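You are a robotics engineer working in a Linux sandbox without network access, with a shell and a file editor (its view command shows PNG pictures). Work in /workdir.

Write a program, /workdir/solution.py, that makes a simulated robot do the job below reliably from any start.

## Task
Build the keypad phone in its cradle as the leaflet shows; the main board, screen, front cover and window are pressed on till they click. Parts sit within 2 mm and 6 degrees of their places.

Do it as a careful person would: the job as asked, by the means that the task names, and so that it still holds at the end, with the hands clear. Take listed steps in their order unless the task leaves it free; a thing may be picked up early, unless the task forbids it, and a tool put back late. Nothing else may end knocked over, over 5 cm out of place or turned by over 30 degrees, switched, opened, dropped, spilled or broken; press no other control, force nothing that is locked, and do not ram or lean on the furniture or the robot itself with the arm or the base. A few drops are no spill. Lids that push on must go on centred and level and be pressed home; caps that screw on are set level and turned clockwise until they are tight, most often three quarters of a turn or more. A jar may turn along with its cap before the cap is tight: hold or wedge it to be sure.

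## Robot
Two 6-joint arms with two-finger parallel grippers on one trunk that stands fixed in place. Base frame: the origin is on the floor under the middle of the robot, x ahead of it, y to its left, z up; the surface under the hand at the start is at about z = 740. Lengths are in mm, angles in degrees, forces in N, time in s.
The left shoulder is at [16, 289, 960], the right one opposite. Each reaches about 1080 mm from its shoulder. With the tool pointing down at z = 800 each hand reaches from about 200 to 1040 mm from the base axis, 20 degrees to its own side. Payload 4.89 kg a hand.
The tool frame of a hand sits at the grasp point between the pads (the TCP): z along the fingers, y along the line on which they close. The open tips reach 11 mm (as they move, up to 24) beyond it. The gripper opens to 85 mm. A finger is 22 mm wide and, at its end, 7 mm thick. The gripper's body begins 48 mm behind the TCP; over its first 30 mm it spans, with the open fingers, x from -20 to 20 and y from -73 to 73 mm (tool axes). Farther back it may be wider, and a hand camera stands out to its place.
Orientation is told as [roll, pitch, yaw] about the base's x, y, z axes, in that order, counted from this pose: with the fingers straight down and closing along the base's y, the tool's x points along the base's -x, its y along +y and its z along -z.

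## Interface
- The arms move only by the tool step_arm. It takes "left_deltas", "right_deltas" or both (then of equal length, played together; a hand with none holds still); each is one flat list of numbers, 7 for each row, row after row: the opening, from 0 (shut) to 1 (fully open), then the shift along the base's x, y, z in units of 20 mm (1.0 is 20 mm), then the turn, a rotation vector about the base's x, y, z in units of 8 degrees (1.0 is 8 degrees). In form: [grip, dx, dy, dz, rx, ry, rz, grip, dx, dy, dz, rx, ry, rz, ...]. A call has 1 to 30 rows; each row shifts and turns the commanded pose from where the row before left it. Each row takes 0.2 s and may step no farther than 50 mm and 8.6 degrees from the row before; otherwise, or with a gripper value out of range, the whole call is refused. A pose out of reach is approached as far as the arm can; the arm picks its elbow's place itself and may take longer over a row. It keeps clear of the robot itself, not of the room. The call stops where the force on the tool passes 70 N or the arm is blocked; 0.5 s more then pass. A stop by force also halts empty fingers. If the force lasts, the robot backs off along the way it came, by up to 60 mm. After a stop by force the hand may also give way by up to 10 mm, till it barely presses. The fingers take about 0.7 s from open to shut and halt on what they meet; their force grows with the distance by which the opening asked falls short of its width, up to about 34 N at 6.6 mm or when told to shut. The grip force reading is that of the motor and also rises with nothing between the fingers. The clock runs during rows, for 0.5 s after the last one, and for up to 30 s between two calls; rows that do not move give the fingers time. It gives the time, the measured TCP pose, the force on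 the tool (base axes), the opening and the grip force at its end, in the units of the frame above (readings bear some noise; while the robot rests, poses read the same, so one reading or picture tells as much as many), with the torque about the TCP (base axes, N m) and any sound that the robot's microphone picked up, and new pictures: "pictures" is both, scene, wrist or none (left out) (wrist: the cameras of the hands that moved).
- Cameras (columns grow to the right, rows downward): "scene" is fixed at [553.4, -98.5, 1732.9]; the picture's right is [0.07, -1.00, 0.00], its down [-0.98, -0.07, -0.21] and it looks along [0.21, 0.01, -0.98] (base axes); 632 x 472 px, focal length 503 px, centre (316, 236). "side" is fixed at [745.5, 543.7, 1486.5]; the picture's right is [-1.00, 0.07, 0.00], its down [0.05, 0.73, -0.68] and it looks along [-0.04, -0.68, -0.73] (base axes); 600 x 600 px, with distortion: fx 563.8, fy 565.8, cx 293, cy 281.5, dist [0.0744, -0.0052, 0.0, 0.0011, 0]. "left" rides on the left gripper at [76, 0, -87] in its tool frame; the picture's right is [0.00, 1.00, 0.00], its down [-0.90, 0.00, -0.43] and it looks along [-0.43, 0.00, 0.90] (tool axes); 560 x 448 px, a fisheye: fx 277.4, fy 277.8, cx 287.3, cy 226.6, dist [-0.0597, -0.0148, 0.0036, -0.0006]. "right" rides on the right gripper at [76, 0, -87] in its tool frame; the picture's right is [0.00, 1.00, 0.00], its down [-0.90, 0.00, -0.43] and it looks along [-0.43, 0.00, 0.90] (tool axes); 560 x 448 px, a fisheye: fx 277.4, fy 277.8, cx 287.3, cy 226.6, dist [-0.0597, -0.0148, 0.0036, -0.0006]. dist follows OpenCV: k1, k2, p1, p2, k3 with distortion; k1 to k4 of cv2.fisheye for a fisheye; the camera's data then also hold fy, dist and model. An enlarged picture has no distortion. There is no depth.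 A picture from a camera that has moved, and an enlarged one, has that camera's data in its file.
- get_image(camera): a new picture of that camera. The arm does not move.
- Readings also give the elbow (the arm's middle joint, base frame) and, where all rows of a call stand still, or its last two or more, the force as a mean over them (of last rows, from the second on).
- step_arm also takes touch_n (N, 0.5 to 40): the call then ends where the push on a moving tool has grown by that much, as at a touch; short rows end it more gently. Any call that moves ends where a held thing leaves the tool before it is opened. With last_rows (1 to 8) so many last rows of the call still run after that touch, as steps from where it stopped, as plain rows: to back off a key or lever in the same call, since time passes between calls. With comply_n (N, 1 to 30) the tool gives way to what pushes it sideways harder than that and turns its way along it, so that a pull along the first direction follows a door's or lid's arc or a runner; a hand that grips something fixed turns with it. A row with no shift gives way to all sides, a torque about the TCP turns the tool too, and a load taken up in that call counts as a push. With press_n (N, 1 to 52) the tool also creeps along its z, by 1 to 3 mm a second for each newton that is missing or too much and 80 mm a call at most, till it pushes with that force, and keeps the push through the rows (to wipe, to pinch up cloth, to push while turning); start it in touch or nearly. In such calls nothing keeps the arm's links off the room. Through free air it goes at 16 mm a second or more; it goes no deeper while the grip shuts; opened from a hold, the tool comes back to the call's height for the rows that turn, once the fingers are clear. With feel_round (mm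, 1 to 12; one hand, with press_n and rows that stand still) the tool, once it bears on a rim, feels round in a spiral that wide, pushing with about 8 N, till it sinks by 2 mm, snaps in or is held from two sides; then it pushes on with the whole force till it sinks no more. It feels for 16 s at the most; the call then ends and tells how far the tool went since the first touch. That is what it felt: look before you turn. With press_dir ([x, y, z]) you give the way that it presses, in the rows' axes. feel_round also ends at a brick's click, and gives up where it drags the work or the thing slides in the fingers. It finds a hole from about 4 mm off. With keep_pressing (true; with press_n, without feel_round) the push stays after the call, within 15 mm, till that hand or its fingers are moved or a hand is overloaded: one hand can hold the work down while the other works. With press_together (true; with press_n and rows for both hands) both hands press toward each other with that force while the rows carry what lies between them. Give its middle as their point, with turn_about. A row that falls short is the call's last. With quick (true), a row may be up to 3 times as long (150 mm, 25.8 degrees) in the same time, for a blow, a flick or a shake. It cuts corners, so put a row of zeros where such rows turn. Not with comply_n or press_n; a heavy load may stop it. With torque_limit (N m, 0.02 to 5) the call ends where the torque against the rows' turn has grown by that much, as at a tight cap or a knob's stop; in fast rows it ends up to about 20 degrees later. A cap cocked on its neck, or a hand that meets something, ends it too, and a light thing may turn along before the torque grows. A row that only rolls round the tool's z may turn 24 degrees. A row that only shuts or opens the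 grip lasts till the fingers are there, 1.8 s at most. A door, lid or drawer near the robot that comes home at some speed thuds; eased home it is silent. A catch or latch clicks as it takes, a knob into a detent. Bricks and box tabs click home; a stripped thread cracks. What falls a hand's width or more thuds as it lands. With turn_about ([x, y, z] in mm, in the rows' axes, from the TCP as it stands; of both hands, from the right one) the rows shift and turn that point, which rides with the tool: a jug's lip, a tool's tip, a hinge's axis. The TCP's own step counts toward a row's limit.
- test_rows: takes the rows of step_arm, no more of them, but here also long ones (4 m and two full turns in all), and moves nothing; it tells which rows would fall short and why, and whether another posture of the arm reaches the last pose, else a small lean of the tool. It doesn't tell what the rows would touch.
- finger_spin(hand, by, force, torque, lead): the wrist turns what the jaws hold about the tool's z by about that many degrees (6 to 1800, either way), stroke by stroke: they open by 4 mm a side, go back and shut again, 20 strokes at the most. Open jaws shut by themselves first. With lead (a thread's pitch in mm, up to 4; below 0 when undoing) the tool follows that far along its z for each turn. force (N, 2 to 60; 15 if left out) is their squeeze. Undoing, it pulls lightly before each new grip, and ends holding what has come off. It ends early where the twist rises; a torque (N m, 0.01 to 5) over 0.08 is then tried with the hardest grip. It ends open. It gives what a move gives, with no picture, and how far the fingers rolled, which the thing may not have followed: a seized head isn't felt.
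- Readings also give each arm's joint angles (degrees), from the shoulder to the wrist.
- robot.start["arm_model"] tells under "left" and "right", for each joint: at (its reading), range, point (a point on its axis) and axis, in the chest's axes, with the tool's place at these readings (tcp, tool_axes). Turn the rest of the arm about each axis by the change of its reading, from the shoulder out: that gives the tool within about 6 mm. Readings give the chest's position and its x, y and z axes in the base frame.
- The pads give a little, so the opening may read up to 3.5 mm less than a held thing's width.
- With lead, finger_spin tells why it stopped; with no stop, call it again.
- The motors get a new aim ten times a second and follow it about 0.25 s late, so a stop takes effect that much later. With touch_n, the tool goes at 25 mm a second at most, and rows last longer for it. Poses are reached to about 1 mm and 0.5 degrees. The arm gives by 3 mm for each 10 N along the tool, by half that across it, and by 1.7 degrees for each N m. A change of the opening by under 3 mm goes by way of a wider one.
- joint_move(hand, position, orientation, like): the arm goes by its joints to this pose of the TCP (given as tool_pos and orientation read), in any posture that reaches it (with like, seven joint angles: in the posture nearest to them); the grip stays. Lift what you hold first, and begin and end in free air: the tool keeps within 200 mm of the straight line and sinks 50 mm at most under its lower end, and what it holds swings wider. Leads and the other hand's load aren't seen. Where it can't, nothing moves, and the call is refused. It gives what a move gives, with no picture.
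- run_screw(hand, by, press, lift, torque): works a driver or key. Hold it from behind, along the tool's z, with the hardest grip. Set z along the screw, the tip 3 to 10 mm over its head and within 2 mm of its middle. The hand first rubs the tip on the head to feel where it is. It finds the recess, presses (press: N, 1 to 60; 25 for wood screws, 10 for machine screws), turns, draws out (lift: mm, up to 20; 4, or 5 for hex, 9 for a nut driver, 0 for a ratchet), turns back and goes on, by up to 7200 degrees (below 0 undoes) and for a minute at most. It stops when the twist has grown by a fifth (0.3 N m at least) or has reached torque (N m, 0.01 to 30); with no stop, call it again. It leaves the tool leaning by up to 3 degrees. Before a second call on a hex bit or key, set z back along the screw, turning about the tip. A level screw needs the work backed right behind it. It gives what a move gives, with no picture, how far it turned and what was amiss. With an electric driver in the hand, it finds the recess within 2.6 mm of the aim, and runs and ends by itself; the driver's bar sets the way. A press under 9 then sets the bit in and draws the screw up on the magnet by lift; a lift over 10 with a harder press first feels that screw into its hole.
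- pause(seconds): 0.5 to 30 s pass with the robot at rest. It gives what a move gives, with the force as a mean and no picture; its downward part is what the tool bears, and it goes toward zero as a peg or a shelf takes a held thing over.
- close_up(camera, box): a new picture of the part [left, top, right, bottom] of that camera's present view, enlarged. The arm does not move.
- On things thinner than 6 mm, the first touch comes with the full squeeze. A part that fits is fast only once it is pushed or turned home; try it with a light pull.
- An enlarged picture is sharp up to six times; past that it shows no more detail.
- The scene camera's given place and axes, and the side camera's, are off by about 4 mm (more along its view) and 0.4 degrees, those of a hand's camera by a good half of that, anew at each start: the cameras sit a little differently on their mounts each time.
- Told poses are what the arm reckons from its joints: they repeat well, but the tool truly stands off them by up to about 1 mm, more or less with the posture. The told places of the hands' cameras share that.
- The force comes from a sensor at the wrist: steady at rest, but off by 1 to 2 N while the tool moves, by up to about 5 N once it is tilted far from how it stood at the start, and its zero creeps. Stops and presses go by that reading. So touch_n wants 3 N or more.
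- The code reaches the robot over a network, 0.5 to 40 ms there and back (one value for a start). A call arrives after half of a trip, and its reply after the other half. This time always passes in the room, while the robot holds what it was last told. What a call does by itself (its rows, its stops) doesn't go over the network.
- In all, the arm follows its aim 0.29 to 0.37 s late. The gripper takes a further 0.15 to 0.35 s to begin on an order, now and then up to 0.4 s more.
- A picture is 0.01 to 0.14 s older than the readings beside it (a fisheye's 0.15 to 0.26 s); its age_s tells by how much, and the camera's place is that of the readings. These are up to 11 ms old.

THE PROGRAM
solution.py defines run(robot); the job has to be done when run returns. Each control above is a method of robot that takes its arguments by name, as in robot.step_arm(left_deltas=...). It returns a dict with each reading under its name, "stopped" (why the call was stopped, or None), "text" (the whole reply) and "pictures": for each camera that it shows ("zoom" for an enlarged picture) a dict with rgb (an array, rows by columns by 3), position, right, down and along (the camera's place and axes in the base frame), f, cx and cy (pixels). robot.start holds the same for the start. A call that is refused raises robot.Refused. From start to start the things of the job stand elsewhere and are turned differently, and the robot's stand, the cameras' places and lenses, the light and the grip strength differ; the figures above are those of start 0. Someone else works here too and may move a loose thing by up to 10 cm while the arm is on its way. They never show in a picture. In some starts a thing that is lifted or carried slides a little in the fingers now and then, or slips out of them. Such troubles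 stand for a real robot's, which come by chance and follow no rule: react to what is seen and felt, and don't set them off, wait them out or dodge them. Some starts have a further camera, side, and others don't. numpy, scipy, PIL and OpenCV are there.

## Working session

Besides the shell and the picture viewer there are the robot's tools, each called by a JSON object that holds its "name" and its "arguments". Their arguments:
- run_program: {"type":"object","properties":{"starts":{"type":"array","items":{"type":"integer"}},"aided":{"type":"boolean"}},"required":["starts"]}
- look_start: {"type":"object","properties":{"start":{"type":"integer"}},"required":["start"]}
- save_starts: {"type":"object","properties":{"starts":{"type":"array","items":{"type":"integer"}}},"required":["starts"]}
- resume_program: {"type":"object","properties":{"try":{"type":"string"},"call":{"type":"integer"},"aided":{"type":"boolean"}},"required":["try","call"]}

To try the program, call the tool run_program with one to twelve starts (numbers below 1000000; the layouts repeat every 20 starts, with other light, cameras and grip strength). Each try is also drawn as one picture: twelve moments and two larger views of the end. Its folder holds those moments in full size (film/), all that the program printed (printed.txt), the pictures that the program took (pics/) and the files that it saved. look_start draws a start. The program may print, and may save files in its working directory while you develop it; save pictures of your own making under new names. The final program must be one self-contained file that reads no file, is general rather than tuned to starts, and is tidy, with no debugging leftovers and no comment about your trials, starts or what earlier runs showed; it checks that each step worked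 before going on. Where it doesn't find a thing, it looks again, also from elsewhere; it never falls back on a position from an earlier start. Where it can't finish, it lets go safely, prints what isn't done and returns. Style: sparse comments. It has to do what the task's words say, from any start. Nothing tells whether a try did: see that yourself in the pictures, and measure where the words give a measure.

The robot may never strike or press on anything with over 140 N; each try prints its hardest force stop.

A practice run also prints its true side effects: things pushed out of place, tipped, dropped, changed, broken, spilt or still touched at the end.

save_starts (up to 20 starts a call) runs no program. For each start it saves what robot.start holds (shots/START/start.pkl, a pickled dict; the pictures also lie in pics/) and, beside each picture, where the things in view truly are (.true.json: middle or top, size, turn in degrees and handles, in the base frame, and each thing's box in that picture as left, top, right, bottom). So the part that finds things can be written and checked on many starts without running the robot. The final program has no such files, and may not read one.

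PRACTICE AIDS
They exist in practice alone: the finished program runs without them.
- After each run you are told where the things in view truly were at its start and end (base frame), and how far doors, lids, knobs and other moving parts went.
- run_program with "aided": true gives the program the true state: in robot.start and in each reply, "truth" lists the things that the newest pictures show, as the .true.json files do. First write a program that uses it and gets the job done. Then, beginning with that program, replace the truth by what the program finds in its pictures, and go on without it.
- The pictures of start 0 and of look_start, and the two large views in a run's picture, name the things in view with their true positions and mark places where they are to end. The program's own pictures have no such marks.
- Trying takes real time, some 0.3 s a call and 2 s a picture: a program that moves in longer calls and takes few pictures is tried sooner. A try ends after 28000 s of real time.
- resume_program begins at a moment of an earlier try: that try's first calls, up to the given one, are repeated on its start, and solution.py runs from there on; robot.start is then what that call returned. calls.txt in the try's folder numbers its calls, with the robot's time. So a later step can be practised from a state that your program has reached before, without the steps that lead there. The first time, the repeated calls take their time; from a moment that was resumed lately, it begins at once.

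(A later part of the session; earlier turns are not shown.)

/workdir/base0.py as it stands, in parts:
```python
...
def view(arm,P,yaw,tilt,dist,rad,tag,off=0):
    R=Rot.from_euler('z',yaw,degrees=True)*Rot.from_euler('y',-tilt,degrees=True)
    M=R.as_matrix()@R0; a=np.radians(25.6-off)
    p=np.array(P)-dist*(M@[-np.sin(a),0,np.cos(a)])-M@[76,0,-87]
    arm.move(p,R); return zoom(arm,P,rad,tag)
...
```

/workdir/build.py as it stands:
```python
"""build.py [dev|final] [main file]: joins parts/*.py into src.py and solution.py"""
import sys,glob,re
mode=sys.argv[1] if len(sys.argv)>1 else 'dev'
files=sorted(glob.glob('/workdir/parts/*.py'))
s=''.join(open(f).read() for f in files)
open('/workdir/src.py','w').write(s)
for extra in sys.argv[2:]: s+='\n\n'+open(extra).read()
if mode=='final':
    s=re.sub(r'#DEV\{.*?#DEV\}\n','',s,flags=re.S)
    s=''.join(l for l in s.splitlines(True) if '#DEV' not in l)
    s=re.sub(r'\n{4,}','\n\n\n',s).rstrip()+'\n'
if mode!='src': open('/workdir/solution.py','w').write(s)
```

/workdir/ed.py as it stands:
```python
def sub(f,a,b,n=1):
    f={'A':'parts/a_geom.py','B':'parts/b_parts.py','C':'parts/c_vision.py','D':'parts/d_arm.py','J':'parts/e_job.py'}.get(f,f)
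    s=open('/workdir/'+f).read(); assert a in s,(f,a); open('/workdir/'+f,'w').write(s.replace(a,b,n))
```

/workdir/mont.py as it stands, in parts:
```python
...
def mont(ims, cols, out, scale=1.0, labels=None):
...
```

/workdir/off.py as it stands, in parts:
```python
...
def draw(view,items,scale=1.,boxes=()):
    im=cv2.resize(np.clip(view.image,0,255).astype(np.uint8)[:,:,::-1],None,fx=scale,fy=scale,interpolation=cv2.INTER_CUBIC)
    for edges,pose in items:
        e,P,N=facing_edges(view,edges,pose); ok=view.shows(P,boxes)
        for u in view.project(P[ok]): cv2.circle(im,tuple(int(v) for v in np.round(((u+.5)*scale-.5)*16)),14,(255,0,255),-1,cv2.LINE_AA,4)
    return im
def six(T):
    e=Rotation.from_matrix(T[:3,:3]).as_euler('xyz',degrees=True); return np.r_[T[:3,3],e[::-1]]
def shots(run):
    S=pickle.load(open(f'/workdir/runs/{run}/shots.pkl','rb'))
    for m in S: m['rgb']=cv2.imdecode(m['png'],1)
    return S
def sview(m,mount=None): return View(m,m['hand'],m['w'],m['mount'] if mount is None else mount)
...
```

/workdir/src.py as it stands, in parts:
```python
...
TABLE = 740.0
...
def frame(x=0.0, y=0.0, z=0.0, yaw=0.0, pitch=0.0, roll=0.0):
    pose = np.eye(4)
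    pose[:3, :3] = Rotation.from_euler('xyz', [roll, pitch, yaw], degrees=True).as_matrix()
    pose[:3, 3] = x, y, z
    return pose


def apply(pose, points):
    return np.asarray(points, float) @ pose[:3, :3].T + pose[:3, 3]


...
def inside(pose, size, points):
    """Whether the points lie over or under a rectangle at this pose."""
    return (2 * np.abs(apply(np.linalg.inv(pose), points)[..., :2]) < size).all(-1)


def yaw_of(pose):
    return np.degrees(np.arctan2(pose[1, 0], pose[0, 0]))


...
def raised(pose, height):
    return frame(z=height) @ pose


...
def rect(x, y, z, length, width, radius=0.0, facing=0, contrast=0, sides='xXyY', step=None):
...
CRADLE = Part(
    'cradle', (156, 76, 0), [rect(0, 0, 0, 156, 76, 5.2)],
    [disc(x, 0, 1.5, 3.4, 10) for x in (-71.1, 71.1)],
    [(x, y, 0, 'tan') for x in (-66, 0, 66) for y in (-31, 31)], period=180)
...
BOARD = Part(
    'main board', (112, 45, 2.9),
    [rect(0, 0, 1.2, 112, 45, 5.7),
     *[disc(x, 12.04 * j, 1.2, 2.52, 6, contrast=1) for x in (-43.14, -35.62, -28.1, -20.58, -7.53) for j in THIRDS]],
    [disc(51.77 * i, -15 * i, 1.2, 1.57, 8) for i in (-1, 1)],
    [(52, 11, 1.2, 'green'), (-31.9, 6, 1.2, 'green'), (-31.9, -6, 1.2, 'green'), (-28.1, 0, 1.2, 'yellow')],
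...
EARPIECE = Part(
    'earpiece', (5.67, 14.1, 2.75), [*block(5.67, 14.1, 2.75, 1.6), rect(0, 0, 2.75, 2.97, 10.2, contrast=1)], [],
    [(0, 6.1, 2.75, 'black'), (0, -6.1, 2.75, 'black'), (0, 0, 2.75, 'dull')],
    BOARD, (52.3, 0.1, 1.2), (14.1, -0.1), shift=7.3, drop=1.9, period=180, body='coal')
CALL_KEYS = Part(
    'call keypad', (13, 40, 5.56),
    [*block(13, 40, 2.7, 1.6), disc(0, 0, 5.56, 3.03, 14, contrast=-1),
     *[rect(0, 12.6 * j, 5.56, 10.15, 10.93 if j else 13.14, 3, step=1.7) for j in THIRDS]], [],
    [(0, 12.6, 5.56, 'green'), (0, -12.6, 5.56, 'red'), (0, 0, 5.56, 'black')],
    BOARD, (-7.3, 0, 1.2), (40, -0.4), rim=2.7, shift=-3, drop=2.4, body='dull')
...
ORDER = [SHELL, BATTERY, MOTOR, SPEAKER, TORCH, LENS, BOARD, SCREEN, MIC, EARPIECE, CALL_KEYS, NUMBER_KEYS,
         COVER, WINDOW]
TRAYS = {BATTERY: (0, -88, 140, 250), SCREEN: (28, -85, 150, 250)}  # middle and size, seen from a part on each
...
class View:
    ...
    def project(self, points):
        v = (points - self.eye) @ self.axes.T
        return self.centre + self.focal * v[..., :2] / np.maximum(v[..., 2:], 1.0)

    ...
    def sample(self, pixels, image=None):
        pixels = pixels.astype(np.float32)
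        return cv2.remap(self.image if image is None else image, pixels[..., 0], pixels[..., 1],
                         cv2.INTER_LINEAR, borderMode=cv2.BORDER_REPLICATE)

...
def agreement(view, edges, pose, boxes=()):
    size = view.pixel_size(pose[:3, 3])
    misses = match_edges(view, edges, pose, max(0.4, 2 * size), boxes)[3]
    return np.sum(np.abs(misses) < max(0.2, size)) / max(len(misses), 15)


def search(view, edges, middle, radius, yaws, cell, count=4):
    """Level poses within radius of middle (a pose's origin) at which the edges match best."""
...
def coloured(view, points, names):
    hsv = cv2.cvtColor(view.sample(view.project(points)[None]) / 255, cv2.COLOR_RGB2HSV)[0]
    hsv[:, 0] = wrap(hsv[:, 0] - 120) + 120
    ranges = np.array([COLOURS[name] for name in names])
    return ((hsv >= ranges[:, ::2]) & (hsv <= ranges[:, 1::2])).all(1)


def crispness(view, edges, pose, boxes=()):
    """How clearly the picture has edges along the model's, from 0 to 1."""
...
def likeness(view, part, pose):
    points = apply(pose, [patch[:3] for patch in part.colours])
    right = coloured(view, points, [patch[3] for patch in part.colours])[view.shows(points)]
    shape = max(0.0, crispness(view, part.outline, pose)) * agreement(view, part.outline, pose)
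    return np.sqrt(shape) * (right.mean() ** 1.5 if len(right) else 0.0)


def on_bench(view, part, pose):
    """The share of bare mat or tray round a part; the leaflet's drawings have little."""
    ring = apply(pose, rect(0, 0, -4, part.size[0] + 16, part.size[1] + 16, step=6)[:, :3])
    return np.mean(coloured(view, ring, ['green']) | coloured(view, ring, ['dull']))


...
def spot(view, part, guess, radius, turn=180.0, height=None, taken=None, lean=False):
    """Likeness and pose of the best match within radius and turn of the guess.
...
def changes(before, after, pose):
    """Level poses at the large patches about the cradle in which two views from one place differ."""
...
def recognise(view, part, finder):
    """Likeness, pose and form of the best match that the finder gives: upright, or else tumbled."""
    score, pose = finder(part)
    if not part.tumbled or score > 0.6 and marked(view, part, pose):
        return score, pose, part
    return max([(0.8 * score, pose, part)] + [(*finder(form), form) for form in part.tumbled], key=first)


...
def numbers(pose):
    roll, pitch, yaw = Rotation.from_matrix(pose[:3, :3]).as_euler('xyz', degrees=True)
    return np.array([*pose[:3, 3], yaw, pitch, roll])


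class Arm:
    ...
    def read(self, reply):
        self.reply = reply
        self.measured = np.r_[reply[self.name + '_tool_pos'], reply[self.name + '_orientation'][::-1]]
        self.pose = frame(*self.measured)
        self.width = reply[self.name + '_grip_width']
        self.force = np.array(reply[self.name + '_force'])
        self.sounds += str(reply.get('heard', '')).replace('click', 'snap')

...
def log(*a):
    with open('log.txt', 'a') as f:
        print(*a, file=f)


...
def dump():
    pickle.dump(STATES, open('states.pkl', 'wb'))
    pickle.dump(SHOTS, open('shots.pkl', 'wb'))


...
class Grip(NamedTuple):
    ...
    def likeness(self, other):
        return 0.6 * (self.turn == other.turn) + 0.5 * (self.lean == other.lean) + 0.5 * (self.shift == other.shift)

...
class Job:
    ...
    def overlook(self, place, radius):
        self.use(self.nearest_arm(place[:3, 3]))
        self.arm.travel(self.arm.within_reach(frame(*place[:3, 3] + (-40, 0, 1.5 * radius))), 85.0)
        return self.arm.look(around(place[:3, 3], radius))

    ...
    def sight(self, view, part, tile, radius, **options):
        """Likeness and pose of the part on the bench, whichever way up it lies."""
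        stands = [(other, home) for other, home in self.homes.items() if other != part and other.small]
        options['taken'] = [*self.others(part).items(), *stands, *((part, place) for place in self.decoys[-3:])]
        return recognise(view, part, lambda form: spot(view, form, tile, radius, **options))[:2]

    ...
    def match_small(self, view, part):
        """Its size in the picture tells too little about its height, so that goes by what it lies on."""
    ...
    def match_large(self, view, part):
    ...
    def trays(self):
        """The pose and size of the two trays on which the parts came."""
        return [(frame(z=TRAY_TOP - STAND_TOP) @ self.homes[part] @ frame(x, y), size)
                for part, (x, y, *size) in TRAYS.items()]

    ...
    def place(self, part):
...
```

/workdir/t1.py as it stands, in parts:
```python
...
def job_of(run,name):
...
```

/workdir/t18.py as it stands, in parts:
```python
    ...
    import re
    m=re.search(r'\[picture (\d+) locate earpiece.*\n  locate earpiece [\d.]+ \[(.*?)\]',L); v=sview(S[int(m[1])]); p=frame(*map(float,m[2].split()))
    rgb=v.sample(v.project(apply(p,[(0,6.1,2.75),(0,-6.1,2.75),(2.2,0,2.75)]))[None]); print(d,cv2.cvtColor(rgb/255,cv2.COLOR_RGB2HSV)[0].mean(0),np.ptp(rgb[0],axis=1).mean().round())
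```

View /workdir/start0/pics/000_scene.png

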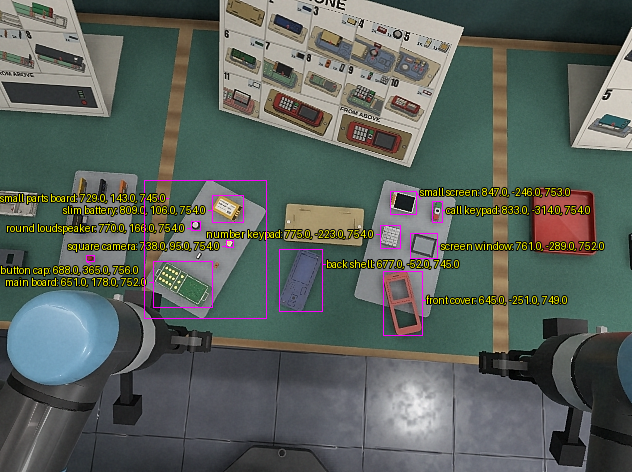

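```bash
cd /workdir && python3 build.py src && cat > t19.py <<'E'
from t1 import *
def onphone(run,i,part,tile=None,out=None):
    j=job_of(run,part.name); S=shots(run); v=sview(S[i]); cr=j.places[CRADLE]
    tile=raised(cr,part.place[2,3]+1) if tile is None else frame(*tile,yaw_of(cr))
    r=6 if part.small else 85
    s,p,f=recognise(v,part,lambda form: spot(v,form,tile,r,height=4,lean=True))
    print(run,i,part.name,round(s,2),six(p),f.size, 'crisp',round(crispness(v,f.outline,p),2),'agree',round(agreement(v,f.outline,p),2), coloured(v,apply(p,[c[:3] for c in f.colours]),[c[3] for c in f.colours]))
    im=draw(v,[(f.outline,p)],3); c=(v.project(tile[:3,3])*3).astype(int); h=150 if part.small else 420
    return cv2.resize(im[max(0,c[1]-h):c[1]+h,max(0,c[0]-h):c[0]+h],(600,600))
if __name__=='__main__':
    a=onphone('049_start8',151,EARPIECE,(698.4,-31.9,761.4)); b=onphone('049_start8',188,CALL_KEYS)
    cv2.imwrite('v/a.png',np.hstack([a,b]))
E
python3 t19.py
```

```text
049_start8 151 earpiece 0.57 [696.61 -37.01 761.52  -0.24 -20.11   0.37] (2.75, 14.1, 5.67) crisp 0.69 agree 0.94 [ True  True  True  True  True  True  True  True False]
049_start8 188 call keypad 0.64 [738.76 -38.12 765.03 -89.24 -19.35  -1.57] (13, 40, 5.56) crisp 0.81 agree 0.67 [ True  True  True]
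```

View /workdir/v/a.png

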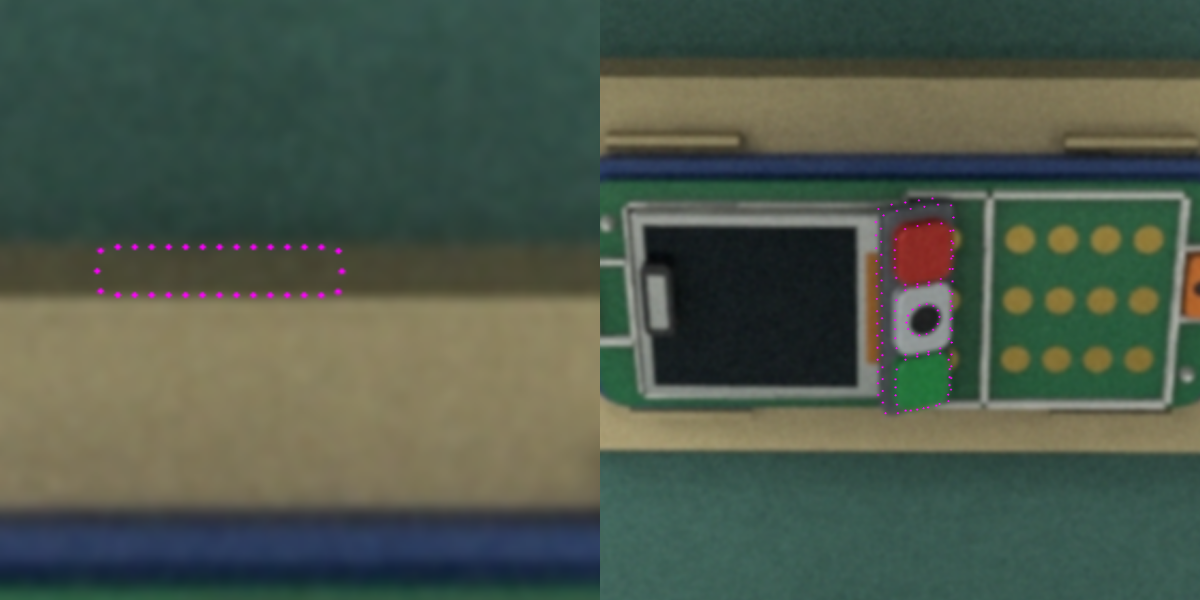

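```bash
cd /workdir && grep -n -e 'PART earpiece' -A4 runs/049_start8/log.txt | cut -c1-170; cat > t20.py <<'E'
from t1 import *
S=shots('049_start8'); j=job_of('049_start8','earpiece')
i0=int(sys.argv[1]); b,a=sview(S[i0]),sview(S[151]); print(b.eye,a.eye,S[i0]['arm'],S[151]['arm'],six(S[i0]['hand']),six(S[151]['hand']))
pose=raised(j.places[CRADLE],EARPIECE.place[2,3]+1)
cell = 0.5
xs, ys = np.meshgrid(np.arange(-82, 82, cell), np.arange(-42, 42, cell))
grid = apply(pose, np.stack([xs, ys, 0 * xs], -1))
old, new = (cv2.blur(view.sample(view.project(grid)), (3, 3)) for view in (b, a))
changed = np.linalg.norm(new - old, axis=2) > 10 + 0.1 * np.linalg.norm(old, axis=2)
op = cv2.morphologyEx(changed.astype(np.uint8), cv2.MORPH_OPEN, np.ones((5, 5), np.uint8))
im=np.vstack([np.hstack([old,new]),np.hstack([np.abs(new-old)*3,np.dstack([changed*120+op*130]*3)])]).clip(0,255).astype(np.uint8)[:,:,::-1]
cv2.imwrite('v/a.png',cv2.resize(im,None,fx=2,fy=2))
E
python3 t20.py $(grep -A4 'PART earpiece' runs/049_start8/log.txt | grep -o -m1 'picture [0-9]*' | cut -d' ' -f2)
```

```text
833:PART earpiece
834-      #586 l t=1245.3 n=17 at [429.9 470.3 979.9   0.1   0.2   0.1] err [-0.1 -0.3 -0.1  0.1  0.2  0.1] F [-0.9  0.   0.6] o=85.0 w=85.2 g=0.1   
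835-      #587 r t=1249.2 n=16 at [699.8 -39.7 902.2  -0.4   0.    0.2] err [-0.   0.3  0.3 -0.4  0.   0.2] F [-0.3 -1.   0.4] o=85.0 w=85.2 g=0.0   
836-    [picture 147 inspect microphone box [184, 120, 388, 309] f 672.6]
837-      #589 r t=1254.0 n=16 at [660.3 110.5 806.4 -91.7  -0.1   0.1] err [ 0.1 -0.2  0.4 -0.1 -0.1  0.1] F [ 0.  -1.1  0.1] o=0.0 w=0.0 g=27.5   
--
883:PART earpiece
884-      #627 r t=1330.0 n=8 at [ 688.4 -237.3  806.7    3.5    0.1    0.1] err [ 0.3 -0.   0.7  0.1  0.1  0.1] F [ 0.2 -0.4  0.4] o=0.0 w=0.0 g=26.2   
885-    [picture 161 locate earpiece box [240, 130, 333, 210] f 1569.8]
886-  locate earpiece 0.65 [ 647.6  -238.75  744.61    3.26   -0.     -0.  ] moved [  0.6   -0.92  -3.42 179.81] (5.67, 14.1, 2.75)
887-  not felt
--
895:PART earpiece
896-      #634 r t=1344.1 n=8 at [ 687.7 -236.   806.     3.4    0.1    0. ] err [0.2 0.5 0.  0.1 0.1 0. ] F [-0.3 -0.7 -0.2] o=0.0 w=0.0 g=27.7   
897-    [picture 163 locate earpiece box [240, 129, 331, 209] f 1604.6]
898-  locate earpiece 0.69 [ 643.86 -249.21  744.62    3.39   -0.      0.  ] moved [   4.33   10.22    0.   -179.87] (5.67, 14.1, 2.75)
899-  not felt
--
909:PART earpiece
910-      #642 r t=1358.2 n=6 at [ 683.1 -246.8  806.     3.2    0.1    0. ] err [-0.7 -0.   0.  -0.2  0.1  0. ] F [-0.6 -0.3  0. ] o=0.0 w=0.0 g=27.5   
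911-    [picture 166 locate earpiece box [241, 131, 331, 211] f 1626.2]
912-  locate earpiece 0.65 [ 643.02 -257.58  744.64    2.84   -0.      0.  ] moved [  1.33   8.31   0.02 179.45] (5.67, 14.1, 2.75)
913-      #644 r t=1360.9 n=5 at [ 642.9 -257.9  789.9    3.2    0.1    0. ] err [-0.1 -0.3 -0.1  0.3  0.1  0. ] F [ 0.2 -0.3  0.6] o=0.0 w=0.0 g=27.4   
--
924:PART earpiece
925-      #652 r t=1381.2 n=16 at [ 681.1 -255.5  805.6    3.3   -0.1   -0.2] err [-0.6 -0.1 -0.4  0.1 -0.1 -0.2] F [-0.6 -0.6  0. ] o=0.0 w=0.0 g=26.6   
926-    [picture 168 locate earpiece box [240, 133, 334, 213] f 1558.6]
927-  locate earpiece 0.57 [ 643.41 -261.48  744.61    2.71   -0.     -0.  ] moved [ -1.47   3.95  -4.95 179.52] (5.67, 14.1, 2.75)
928-      #654 r t=1383.9 n=5 at [ 643.5 -261.4  790.     2.8   -0.1   -0.2] err [ 0.1  0.1  0.   0.1 -0.1 -0.2] F [ 0.2 -0.6  0.5] o=0.0 w=0.0 g=26.5   
--
939:PART earpiece
940-      #662 r t=1401.5 n=7 at [ 681.7 -259.2  805.2    2.8    0.5   -0.2] err [-0.3 -0.1 -0.8 -0.2  0.5 -0.2] F [-0.5 -0.5  0. ] o=0.0 w=0.0 g=25.9   
941-    [picture 170 locate earpiece box [240, 133, 333, 213] f 1574.4]
942-  locate earpiece 0.56 [ 643.51 -260.98  744.61    2.87   -0.      0.  ] moved [ -1.5   -0.17  -4.76 179.82] (5.67, 14.1, 2.75)
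943-      #664 r t=1403.9 n=5 at [ 643.  -261.2  789.5    2.8    0.2   -0.2] err [-0.5 -0.2 -0.5 -0.1  0.2 -0.2] F [-0.6 -0.6  0.6] o=0.0 w=0.0 g=26.4   
--
956:PART earpiece
957-      #673 r t=1425.8 n=19 at [ 682.3 -258.7  805.6    3.     0.1    0. ] err [ 0.3  0.6 -0.4 -0.   0.1  0. ] F [-0.3 -0.4  0.1] o=0.0 w=0.0 g=27.4   
958-    [picture 173 locate earpiece box [238, 132, 332, 212] f 1554.1]
959-  locate earpiece 0.61 [ 640.21 -250.41  744.63    3.06    0.     -0.  ] moved [   1.3   -11.07   -5.14 -179.95] (2.75, 14.1, 5.67)
960-      #675 r t=1428.0 n=5 at [ 640.  -250.   789.4    3.     0.1    0. ] err [-0.2  0.4 -0.6 -0.1  0.1  0. ] F [ 0.1 -0.7  0.4] o=0.0 w=0.0 g=27.3   
--
973:PART earpiece
974-      #684 r t=1447.9 n=13 at [ 680.1 -248.   806.     3.    -0.1    0. ] err [ 0.5  0.4  0.  -0.2 -0.1  0. ] F [-0.5 -0.3 -0.4] o=0.0 w=0.0 g=24.7   
975-    [picture 176 locate earpiece box [239, 129, 331, 209] f 1585.8]
976-  locate earpiece 0.55 [ 644.04 -260.8   744.63    2.47   -0.     -0.  ] moved [ -3.77  10.38  -2.22 179.25] (5.67, 14.1, 2.75)
977-      #686 r t=1450.4 n=5 at [ 644.1 -261.1  789.7    2.4   -0.1    0. ] err [ 0.  -0.3 -0.3 -0.1 -0.1  0. ] F [ 0.1 -0.7  0.6] o=0.0 w=0.0 g=24.5   
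--
990:PART earpiece
991-      #695 r t=1468.7 n=7 at [ 681.9 -258.4  806.3    2.5   -0.1   -0.1] err [-0.6  0.   0.3 -0.1 -0.1 -0.1] F [-0.4 -0.8  0.2] o=0.0 w=0.0 g=24.4   
992-    [picture 179 locate earpiece box [240, 132, 333, 212] f 1574.4]
993-  locate earpiece 0.62 [ 644.   -261.12  744.65    2.61   -0.      0.  ] moved [  -1.43    0.94   -5.01 -179.99] (5.67, 14.1, 2.75)
994-      #697 r t=1471.0 n=5 at [ 643.8 -261.   790.2    2.5   -0.1   -0.1] err [-0.2  0.1  0.3 -0.1 -0.1 -0.1] F [-0.3 -0.5  0.8] o=0.0 w=0.0 g=25.2   
--
1007:PART earpiece
1008-      #706 r t=1489.6 n=8 at [ 682.6 -258.4  806.     2.7    0.2   -0.1] err [ 0.   0.5  0.  -0.1  0.2 -0.1] F [-0.6 -1.   0. ] o=0.0 w=0.0 g=26.9   
1009-    [picture 182 locate earpiece box [239, 132, 332, 212] f 1572.1]
1010-  locate earpiece 0.61 [ 643.8  -261.44  744.6     3.12   -0.      0.  ] moved [  -1.15    0.61   -4.96 -179.67] (5.67, 14.1, 2.75)
1011-      #708 r t=1492.2 n=5 at [ 643.5 -261.2  790.1    3.2    0.1   -0.1] err [-0.3  0.2  0.1  0.1  0.1 -0.1] F [-0.6 -0.4  0.2] o=0.0 w=0.0 g=27.0   
[622.7  -39.26 991.7 ] [623.06 -40.86 991.64] right right [699.8 -39.7 902.2  -0.4   0.    0.2] [700.  -40.6 902.    0.    0.1   0.3]
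```

View /workdir/v/a.png

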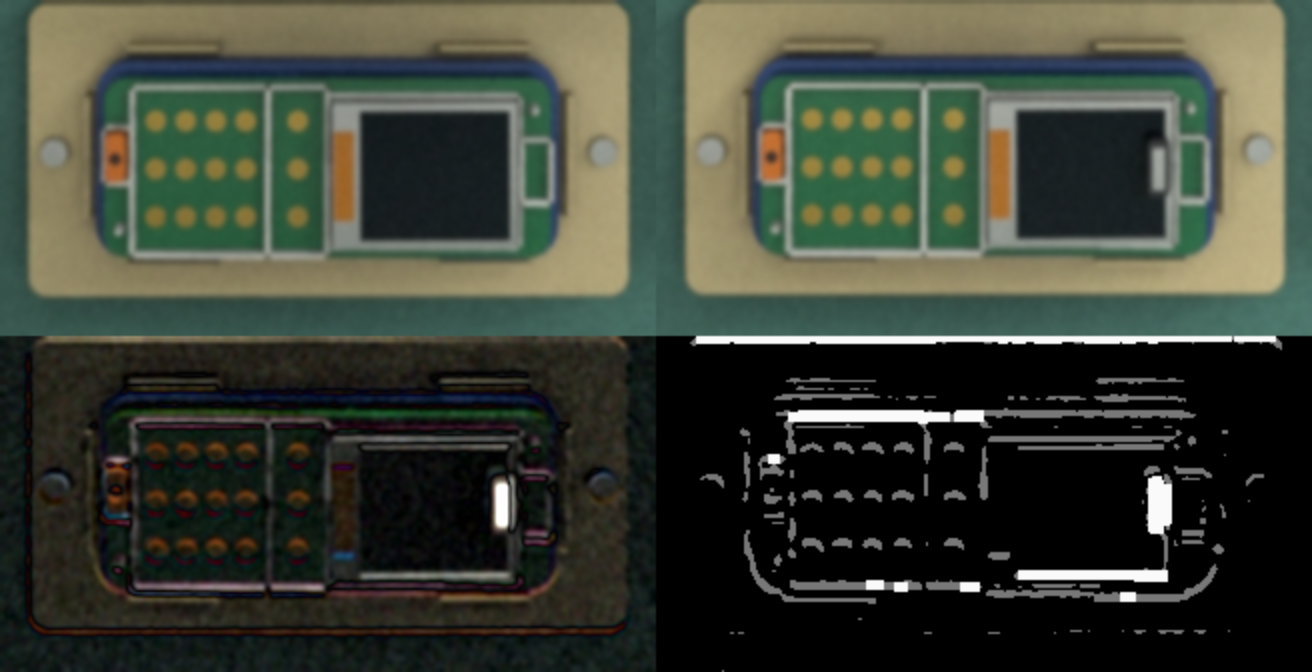

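```bash
cd /workdir && python3 - <<'E'
from ed import sub
sub('C','''    changed = np.linalg.norm(new - old, axis=2) > 10 + 0.1 * np.linalg.norm(old, axis=2)
    changed = cv2.morphologyEx(changed.astype(np.uint8), cv2.MORPH_OPEN, np.ones((5, 5), np.uint8))
''','''    new *= np.median((old + 1) / (new + 1))
    excess = new - np.clip(new, cv2.erode(old, None), cv2.dilate(old, None))  # the views may be a cell apart
    changed = np.linalg.norm(excess, axis=2) > 7 + 0.07 * np.linalg.norm(old, axis=2)
    changed = cv2.morphologyEx(changed.astype(np.uint8), cv2.MORPH_OPEN, np.ones((5, 5), np.uint8))
''')
E
python3 build.py src; cat > t21.py <<'E'
from t1 import *
import glob,re
P={p.name:p for p in ORDER}
ims=[];names=[]
for d in sorted(glob.glob('runs/04[2-9]_start*')):
    run=d[5:]
    try: L=open(d+'/log.txt').read().split('\n')
    except: continue
    S=None; part=None; seen=set(); last=None; before={}
    for l in L:
        if l.startswith('PART'): part=l[5:]; 
        m=re.search(r'\[picture (\d+)',l)
        if m:
            last=int(m[1]); before.setdefault(part,last)
        if l.startswith('  changes') and part and P[part].small and part not in seen:
            seen.add(part)
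            if S is None: S=shots(run)
            try: j=job_of(run,part)
            except Exception as e: continue
            b,a=sview(S[before[part]]),sview(S[last])
            if np.linalg.norm(b.eye-a.eye)>8: continue
            pose=raised(j.places[CRADLE],P[part].place[2,3]+1)
            T=changes(b,a,pose); old=np.array([float(x) for x in re.findall(r'-?\d+\.\d*',l)]).reshape(-1,3)
            same=len(T)==len(old) and all(np.linalg.norm(t[:3,3]-o)<1.5 for t,o in zip(T,old))
            print(run,part,len(old),len(T),'same' if same else ('DIFF',old[:,:2].round(0).tolist(),[t[:2,3].round(0).tolist() for t in T]))
            if not same:
                im=np.clip(a.image,0,255).astype(np.uint8)[:,:,::-1].copy()
                for t in T: cv2.circle(im,tuple(int(v) for v in a.project(t[:3,3])),16,(255,0,255),2)
                for o in old: cv2.circle(im,tuple(int(v) for v in a.project(o)),20,(0,255,255),1)
                ims.append(im[200:430]); names.append(run+' '+part)
mont(ims,3,'v/a.png',.9,names)
E
python3 t21.py | grep -v same; 
```

```text
042_start10 microphone 1 1 ('DIFF', [[668.0, 133.0]], [[677.0, 186.0]])
042_start10 earpiece 1 0 ('DIFF', [[662.0, 61.0]], [])
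042_start12 camera 1 0 ('DIFF', [[790.0, 61.0]], [])
042_start2 camera 1 1 ('DIFF', [[640.0, -39.0]], [[639.0, -41.0]])
042_start5 camera 1 1 ('DIFF', [[692.0, -29.0]], [[693.0, -33.0]])
042_start5 earpiece 1 0 ('DIFF', [[712.0, -90.0]], [])
043_start10 camera 3 1 ('DIFF', [[713.0, 175.0], [696.0, 36.0], [668.0, 166.0]], [[704.0, 118.0]])
043_start10 microphone 1 1 ('DIFF', [[679.0, 34.0]], [[677.0, 191.0]])
043_start2 torch lamp 2 1 ('DIFF', [[640.0, 37.0], [634.0, -33.0]], [[633.0, -32.0]])
043_start5 earpiece 5 0 ('DIFF', [[669.0, -9.0], [672.0, -83.0], [669.0, -20.0], [672.0, -77.0], [669.0, -15.0]], [])
049_start0 torch lamp 1 1 ('DIFF', [[780.0, -73.0]], [[779.0, -74.0]])
049_start0 microphone 3 0 ('DIFF', [[780.0, -138.0], [753.0, -170.0], [804.0, -139.0]], [])
049_start3 torch lamp 3 0 ('DIFF', [[706.0, 41.0], [728.0, -16.0], [665.0, 21.0]], [])
049_start6 vibration motor 1 1 ('DIFF', [[629.0, 46.0]], [[633.0, 56.0]])
049_start8 torch lamp 3 0 ('DIFF', [[760.0, 5.0], [760.0, -12.0], [760.0, -27.0]], [])
049_start8 microphone 4 1 ('DIFF', [[719.0, -96.0], [722.0, 28.0], [740.0, -85.0], [732.0, -39.0]], [[722.0, 28.0]])
049_start8 earpiece 1 1 ('DIFF', [[698.0, -32.0]], [[740.0, -83.0]])
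```

View /workdir/v/a.png

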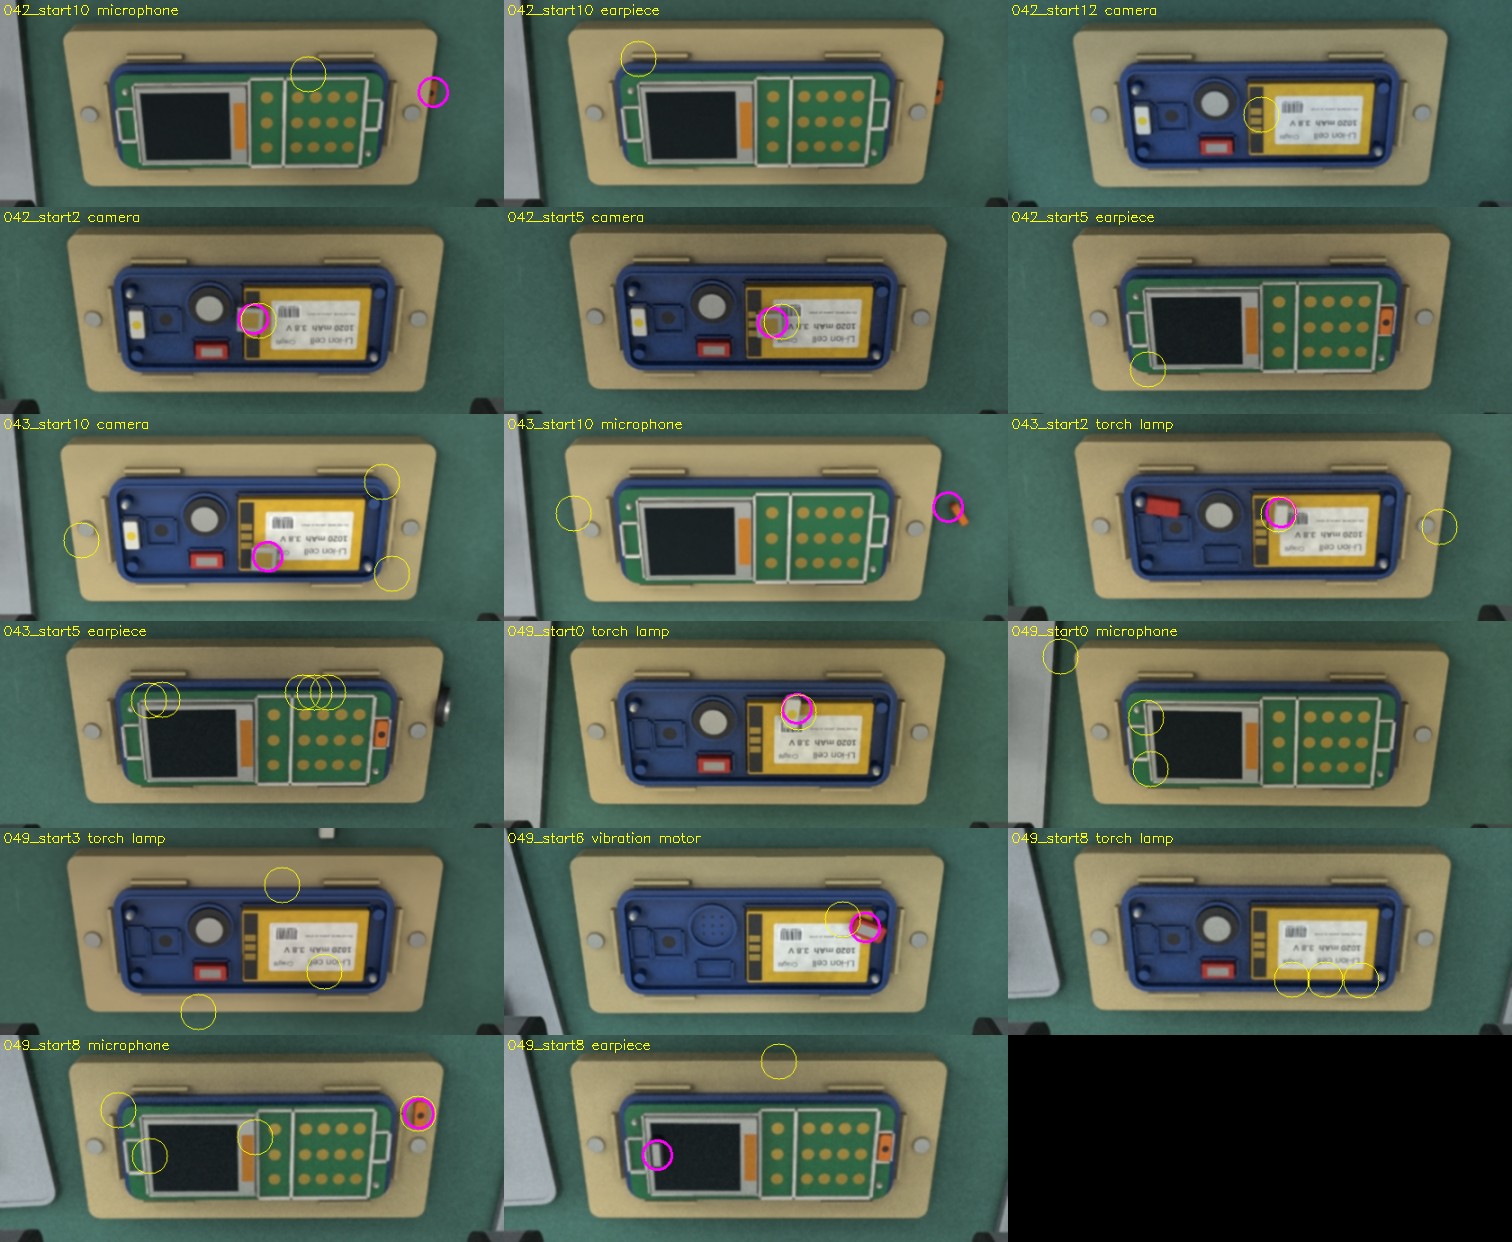

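```bash
cd /workdir && python3 - <<'E'
from ed import sub
sub('C','''def on_bench(view, part, pose):
    """The share of bare mat or tray round a part; the leaflet's drawings have little."""
    ring = apply(pose, rect(0, 0, -4, part.size[0] + 16, part.size[1] + 16, step=6)[:, :3])
    return np.mean(coloured(view, ring, ['green']) | coloured(view, ring, ['dull']))
''','''def on_bench(view, part, pose, trays):
    """The share of bare mat or tray round a part; the leaflet's drawings have little."""
    ring = apply(pose, rect(0, 0, -4, part.size[0] + 16, part.size[1] + 16, step=6)[:, :3])
    on_tray = np.any([inside(tray, np.add(size, 30), ring) for tray, size in trays] or True, axis=0)
    return np.mean(coloured(view, ring, ['green']) | coloured(view, ring, ['dull']) & on_tray)
''')
sub('C','height=None, taken=None, lean=False):','height=None, taken=None, trays=(), lean=False):')
sub('C','on_bench(view, part, pose) + 0.35','on_bench(view, part, pose, trays) + 0.35')
sub('J','spot(view, form, tile, radius, **options))[:2]','spot(view, form, tile, radius, trays=self.trays(), **options))[:2]')
sub('J','for part, (x, y, *size) in TRAYS.items()]','for part, (x, y, *size) in TRAYS.items() if part in self.homes]')
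sub('J','''        return [recognise(view, part, lambda form: spot(view, form, tile, radius, height=4, lean=True))[:2]
                for tile in tiles]
''','''        matches = [recognise(view, part, lambda form: spot(view, form, tile, radius, height=4, lean=True))
                   for tile in tiles]
        return [(score + 0.2 * (part.small and not self.decoys), pose) for score, pose, _ in matches]
''')
sub('J','''            view = self.overlook(tile, 100)
            matches.append(self.sight(view, part, tile, 100 - part.radius / 2, height=3, lean=not (part.small or x or y)))
''','''            view, lean = self.overlook(tile, 100), not (part.small or x or y)
            score, pose = self.sight(view, part, tile, 100 - part.radius / 2, height=3, lean=lean)
            matches.append((score - max(0, np.linalg.norm((pose - last)[:2, 3]) - 100) / 500, pose))
''')
sub('J','''        reach = max(10.3, length / 2 + 7) if length < 16 else max(7.5, length / 2 - 9)
        slant = numbers(place @ frame(yaw=turn))[5]
        for shift, roll in product(reach * np.array([0, -0.5, 0.5, -1, 1]), {0, -round(slant) * (abs(slant) > 6)}):
''','''        reach = max(10.3, length / 2 + 7) if length < 16 else max(7.5, length / 2 - 9)
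        shifts = reach * np.array([0, -0.5, 0.5, -1, 1] + [-1.1, 1.1, -1.2, 1.2] * int(length > 100))
        slant = numbers(place @ frame(yaw=turn))[5]
        for shift, roll in product(shifts, {0, -round(slant) * (abs(slant) > 6)}):
''')
E
python3 build.py src; cat > t22.py <<'E'
from t19 import *
loc('049_start11',121,BOARD,frame(641,93.6,745.9,-85.6,-.5,15.5))
loc('043_start14',96,BOARD,frame(688.1,113.7,747.8,-90.2,-1,18.9))
loc('042_start12',134,BOARD,frame(736.6,103.6,745.6,-92.2,.6,17.9))
a=onphone('049_start8',151,EARPIECE,(740,-83,761.4))
j=job_of('049_start8','call keypad'); S=shots('049_start8'); last=frame(739,-40,760,-90)
for i,(x,y) in zip(range(189,198),((0, 0), (0, 1), (0, -1), (-1, 0), (1, 0), (1, 1), (-1, 1), (-1, -1), (1, -1))):
    tile = frame(last[0, 3] + 90 * x, last[1, 3] + 110 * y, TABLE + 8, yaw_of(last))
    s,p=j.sight(sview(S[i]),CALL_KEYS,tile,100-CALL_KEYS.radius/2,height=3); print(i,round(s,2),six(p))
cv2.imwrite('v/a.png',a)
print(six(j.places[CRADLE]), six(job_of('049_start11','main board').places[CRADLE]))
E
python3 t22.py
```

```text
049_start11 121 main board 0.8 [640.52  93.05 747.67 -86.08  -0.85  19.81]  1.0 s
  grip [  0.   -56.4   42.29   0.76   6.     0.   -20.  ] costs [7.5  7.7  8.1  8.22] usual 13.98
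  grip [  0.   -51.7   42.29   1.58   6.    32.   -20.  ] costs [8.3  8.7  8.82 9.1 ] usual 15.08
    0.07 s
043_start14 96 main board 0.79 [688.69 113.82 746.63 -89.71   0.01  18.95]  1.7 s
  grip [  0.   -47.    42.55   0.12   6.   -32.   -19.  ] costs [3.76 3.81 4.16 4.19] usual 13.27
  grip [  0.   -51.7   42.55   0.12   6.    32.   -19.  ] costs [4.79 4.91 5.26 5.36] usual 13.87
    0.07 s
042_start12 134 main board 0.8 [736.59 103.42 746.69 -92.58  -0.65  17.8 ]  1.0 s
  grip [  0.   -47.    42.8   -0.28   6.    32.   -18.  ] costs [3.15 3.29 5.41 5.61] usual 10.87
  grip [  0.   -51.7   42.8   -0.24   6.    32.   -18.  ] costs [4.39 4.75 6.01 6.21] usual 11.47
    0.07 s
049_start8 151 earpiece 0.68 [738.43 -82.96 760.79 -90.94   0.    -0.  ] (5.67, 14.1, 2.75) crisp 0.77 agree 0.6 [ True  True  True]
189 0.0 [739. -40. 748. -90.   0.   0.]
190 0.0 [739.  70. 748. -90.   0.   0.]
191 0.0 [ 739. -150.  748.  -90.    0.    0.]
192 0.0 [649. -40. 748. -90.   0.   0.]
193 0.52 [ 903.27  -13.19  742.69 -171.67   -0.      0.  ]
194 0.44 [ 899.77   -3.76  747.48 -174.59   -0.      0.  ]
195 0.0 [649.  70. 748. -90.   0.   0.]
196 0.0 [ 649. -150.  748.  -90.    0.    0.]
197 0.74 [ 908.32  -63.31  746.44 -171.59    0.      0.  ]
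[739.8  -40.01 751.92 -90.15   0.     0.  ] [689.7   59.77 751.92 -89.85   0.     0.  ]
```

```bash
cd /workdir && cat > t23.py <<'E'
from t1 import *
j=job_of('049_start8','call keypad'); S=shots('049_start8'); v=sview(S[197]); p=frame(908.32,-63.31,746.44,-171.59)
im=draw(v,[(CALL_KEYS.outline,p),(rect(0,0,-4,29,56,step=6),p)],1.5)
for t,s in j.trays(): print(six(t),s)
ring=apply(p,rect(0,0,-4,29,56,step=6)[:,:3]); print(coloured(v,ring,['green']).astype(int),coloured(v,ring,['dull']).astype(int), on_bench(v,CALL_KEYS,p,j.trays()))
print(likeness(v,CALL_KEYS,p),[likeness(v,f,p) for f in CALL_KEYS.tumbled])
cv2.imwrite('v/a.png',im)
E
python3 t23.py
```

```text
[682.86 149.7  744.22 -91.54   0.     0.  ] [140, 250]
[ 653.6  -216.63  743.92  -86.78    0.      0.  ] [150, 250]
[1 0 0 0 0 0 0 0 0 1 1 1 1 1 1 1 1 1 0 1 1 1 1 0 0 0 1 1] [1 1 1 1 1 1 1 1 1 0 0 0 0 0 0 0 0 0 1 1 1 1 1 1 1 1 0 0] 0.5714285714285714
0.0 [np.float64(0.7978262870732815)]
```

View /workdir/v/a.png

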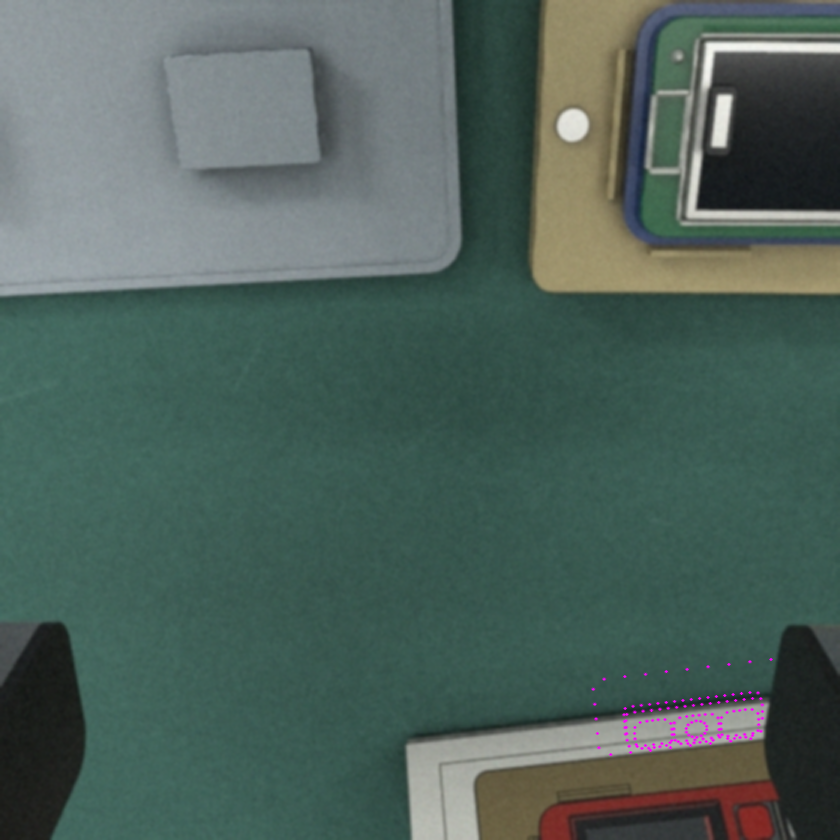

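```bash
cd /workdir && cat > t24.py <<'E'
from t1 import *
import glob,re
from multiprocessing import Pool
src.log=lambda *a: None
P={p.name:p for p in ORDER}
def one(run):
    out=[]
    try: L=open(f'runs/{run}/log.txt').read().split('\n')
    except: return out
    S=None; last=None; n={}
    for l in L:
        m=re.search(r'\[picture (\d+)',l)
        if m: last=int(m[1])
        m=re.match(r'  locate (.*?) ([\d.]+) \[(.*?)\] moved \[.*?\] (\(.*\))',l)
        if m and float(m[2])>.45:
            n[m[1]]=n.get(m[1],0)+1
            if n[m[1]]>2: continue
            part=P[m[1]]; v=[float(x) for x in m[3].split()]
            if S is None: S=shots(run)
            j=job_of(run,part.name); j.places[part]=frame(*v[:4]); view=sview(S[last])
            s,p,f=j.match_small(view,part) if part.small else recognise(view,part,lambda f: j.match_large(view,f))
            out.append((run,last,part.name,round(float(s),2),'' if f is part else f.size,six(p)[:4].round(1).tolist()))
    return out
if __name__=='__main__':
    runs=[d[5:] for d in sorted(glob.glob('runs/04[3-9]_start*'))]
    with Pool(6) as pool: R=sum(pool.map(one,runs),[])
    pickle.dump(R,open(sys.argv[1],'wb'))
E
nproc; time python3 t24.py old.pkl; python3 - <<'E'
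from ed import sub
sub('B','''        outline = [rect(0, 0, z, x, y, 0.7), rect(0, 0, foot, x, y, 0.7, facing=1)]
''','''        outline = [rect(0, 0, height, x, y, 0.7, facing, sides=sides, step=length / 10)  # ends weigh as much as sides
                   for height, facing in ((z, 0), (foot, 1)) for sides, length in (('xX', y), ('yY', x))]
''')
E
python3 build.py src; python3 t24.py new.pkl; python3 - <<'E'
import pickle,numpy as np
for a,b in zip(*(pickle.load(open(f'/workdir/{n}.pkl','rb')) for n in ('old','new'))):
    print(a[0],a[1],a[2][:8],a[3],b[3],'' if a[4]==b[4] else ('FORM',a[4],b[4]),'' if np.abs(np.subtract(a[5],b[5])[:3]).max()<.5 else (a[5],b[5]))
E
```

```text
2multiprocessing.pool.RemoteTraceback: 
"""
Traceback (most recent call last):
  File "/workdir/t24.py", line 20, in one
    j=job_of(run,part.name); j.places[part]=frame(*v[:4]); view=sview(S[last])
  File "/workdir/t1.py", line 3, in job_of
    s=pickle.load(open(f'runs/{run}/states.pkl','rb'))[name]; P={p.name:p for p in ORDER+[CRADLE]}
      ~~~~~~~~~~~~~~~~~~~~~~~~~~~~~~~~~~~~~~~~~~~~~~~~^^^^^^
KeyError: 'call keypad'
"""

The above exception was the direct cause of the following exception:

Traceback (most recent call last):
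  File "/workdir/t24.py", line 26, in <module>
    with Pool(6) as pool: R=sum(pool.map(one,runs),[])
                                ~~~~~~~~^^^^^^^^^^
KeyError: 'call keypad'

real	0m41.772s
user	1m11.339s
sys	0m5.036s
multiprocessing.pool.RemoteTraceback: 
"""
Traceback (most recent call last):
  File "/workdir/t24.py", line 20, in one
    j=job_of(run,part.name); j.places[part]=frame(*v[:4]); view=sview(S[last])
  File "/workdir/t1.py", line 3, in job_of
    s=pickle.load(open(f'runs/{run}/states.pkl','rb'))[name]; P={p.name:p for p in ORDER+[CRADLE]}
      ~~~~~~~~~~~~~~~~~~~~~~~~~~~~~~~~~~~~~~~~~~~~~~~~^^^^^^
KeyError: 'call keypad'
"""

The above exception was the direct cause of the following exception:

Traceback (most recent call last):
  File "/workdir/t24.py", line 26, in <module>
    with Pool(6) as pool: R=sum(pool.map(one,runs),[])
                                ~~~~~~~~^^^^^^^^^^
KeyError: 'call keypad'
Traceback (most recent call last):
  File "<stdin>", line 2, in <module>
  File "<stdin>", line 2, in <genexpr>
FileNotFoundError: [Errno 2] No such file or directory: '/workdir/old.pkl'
```

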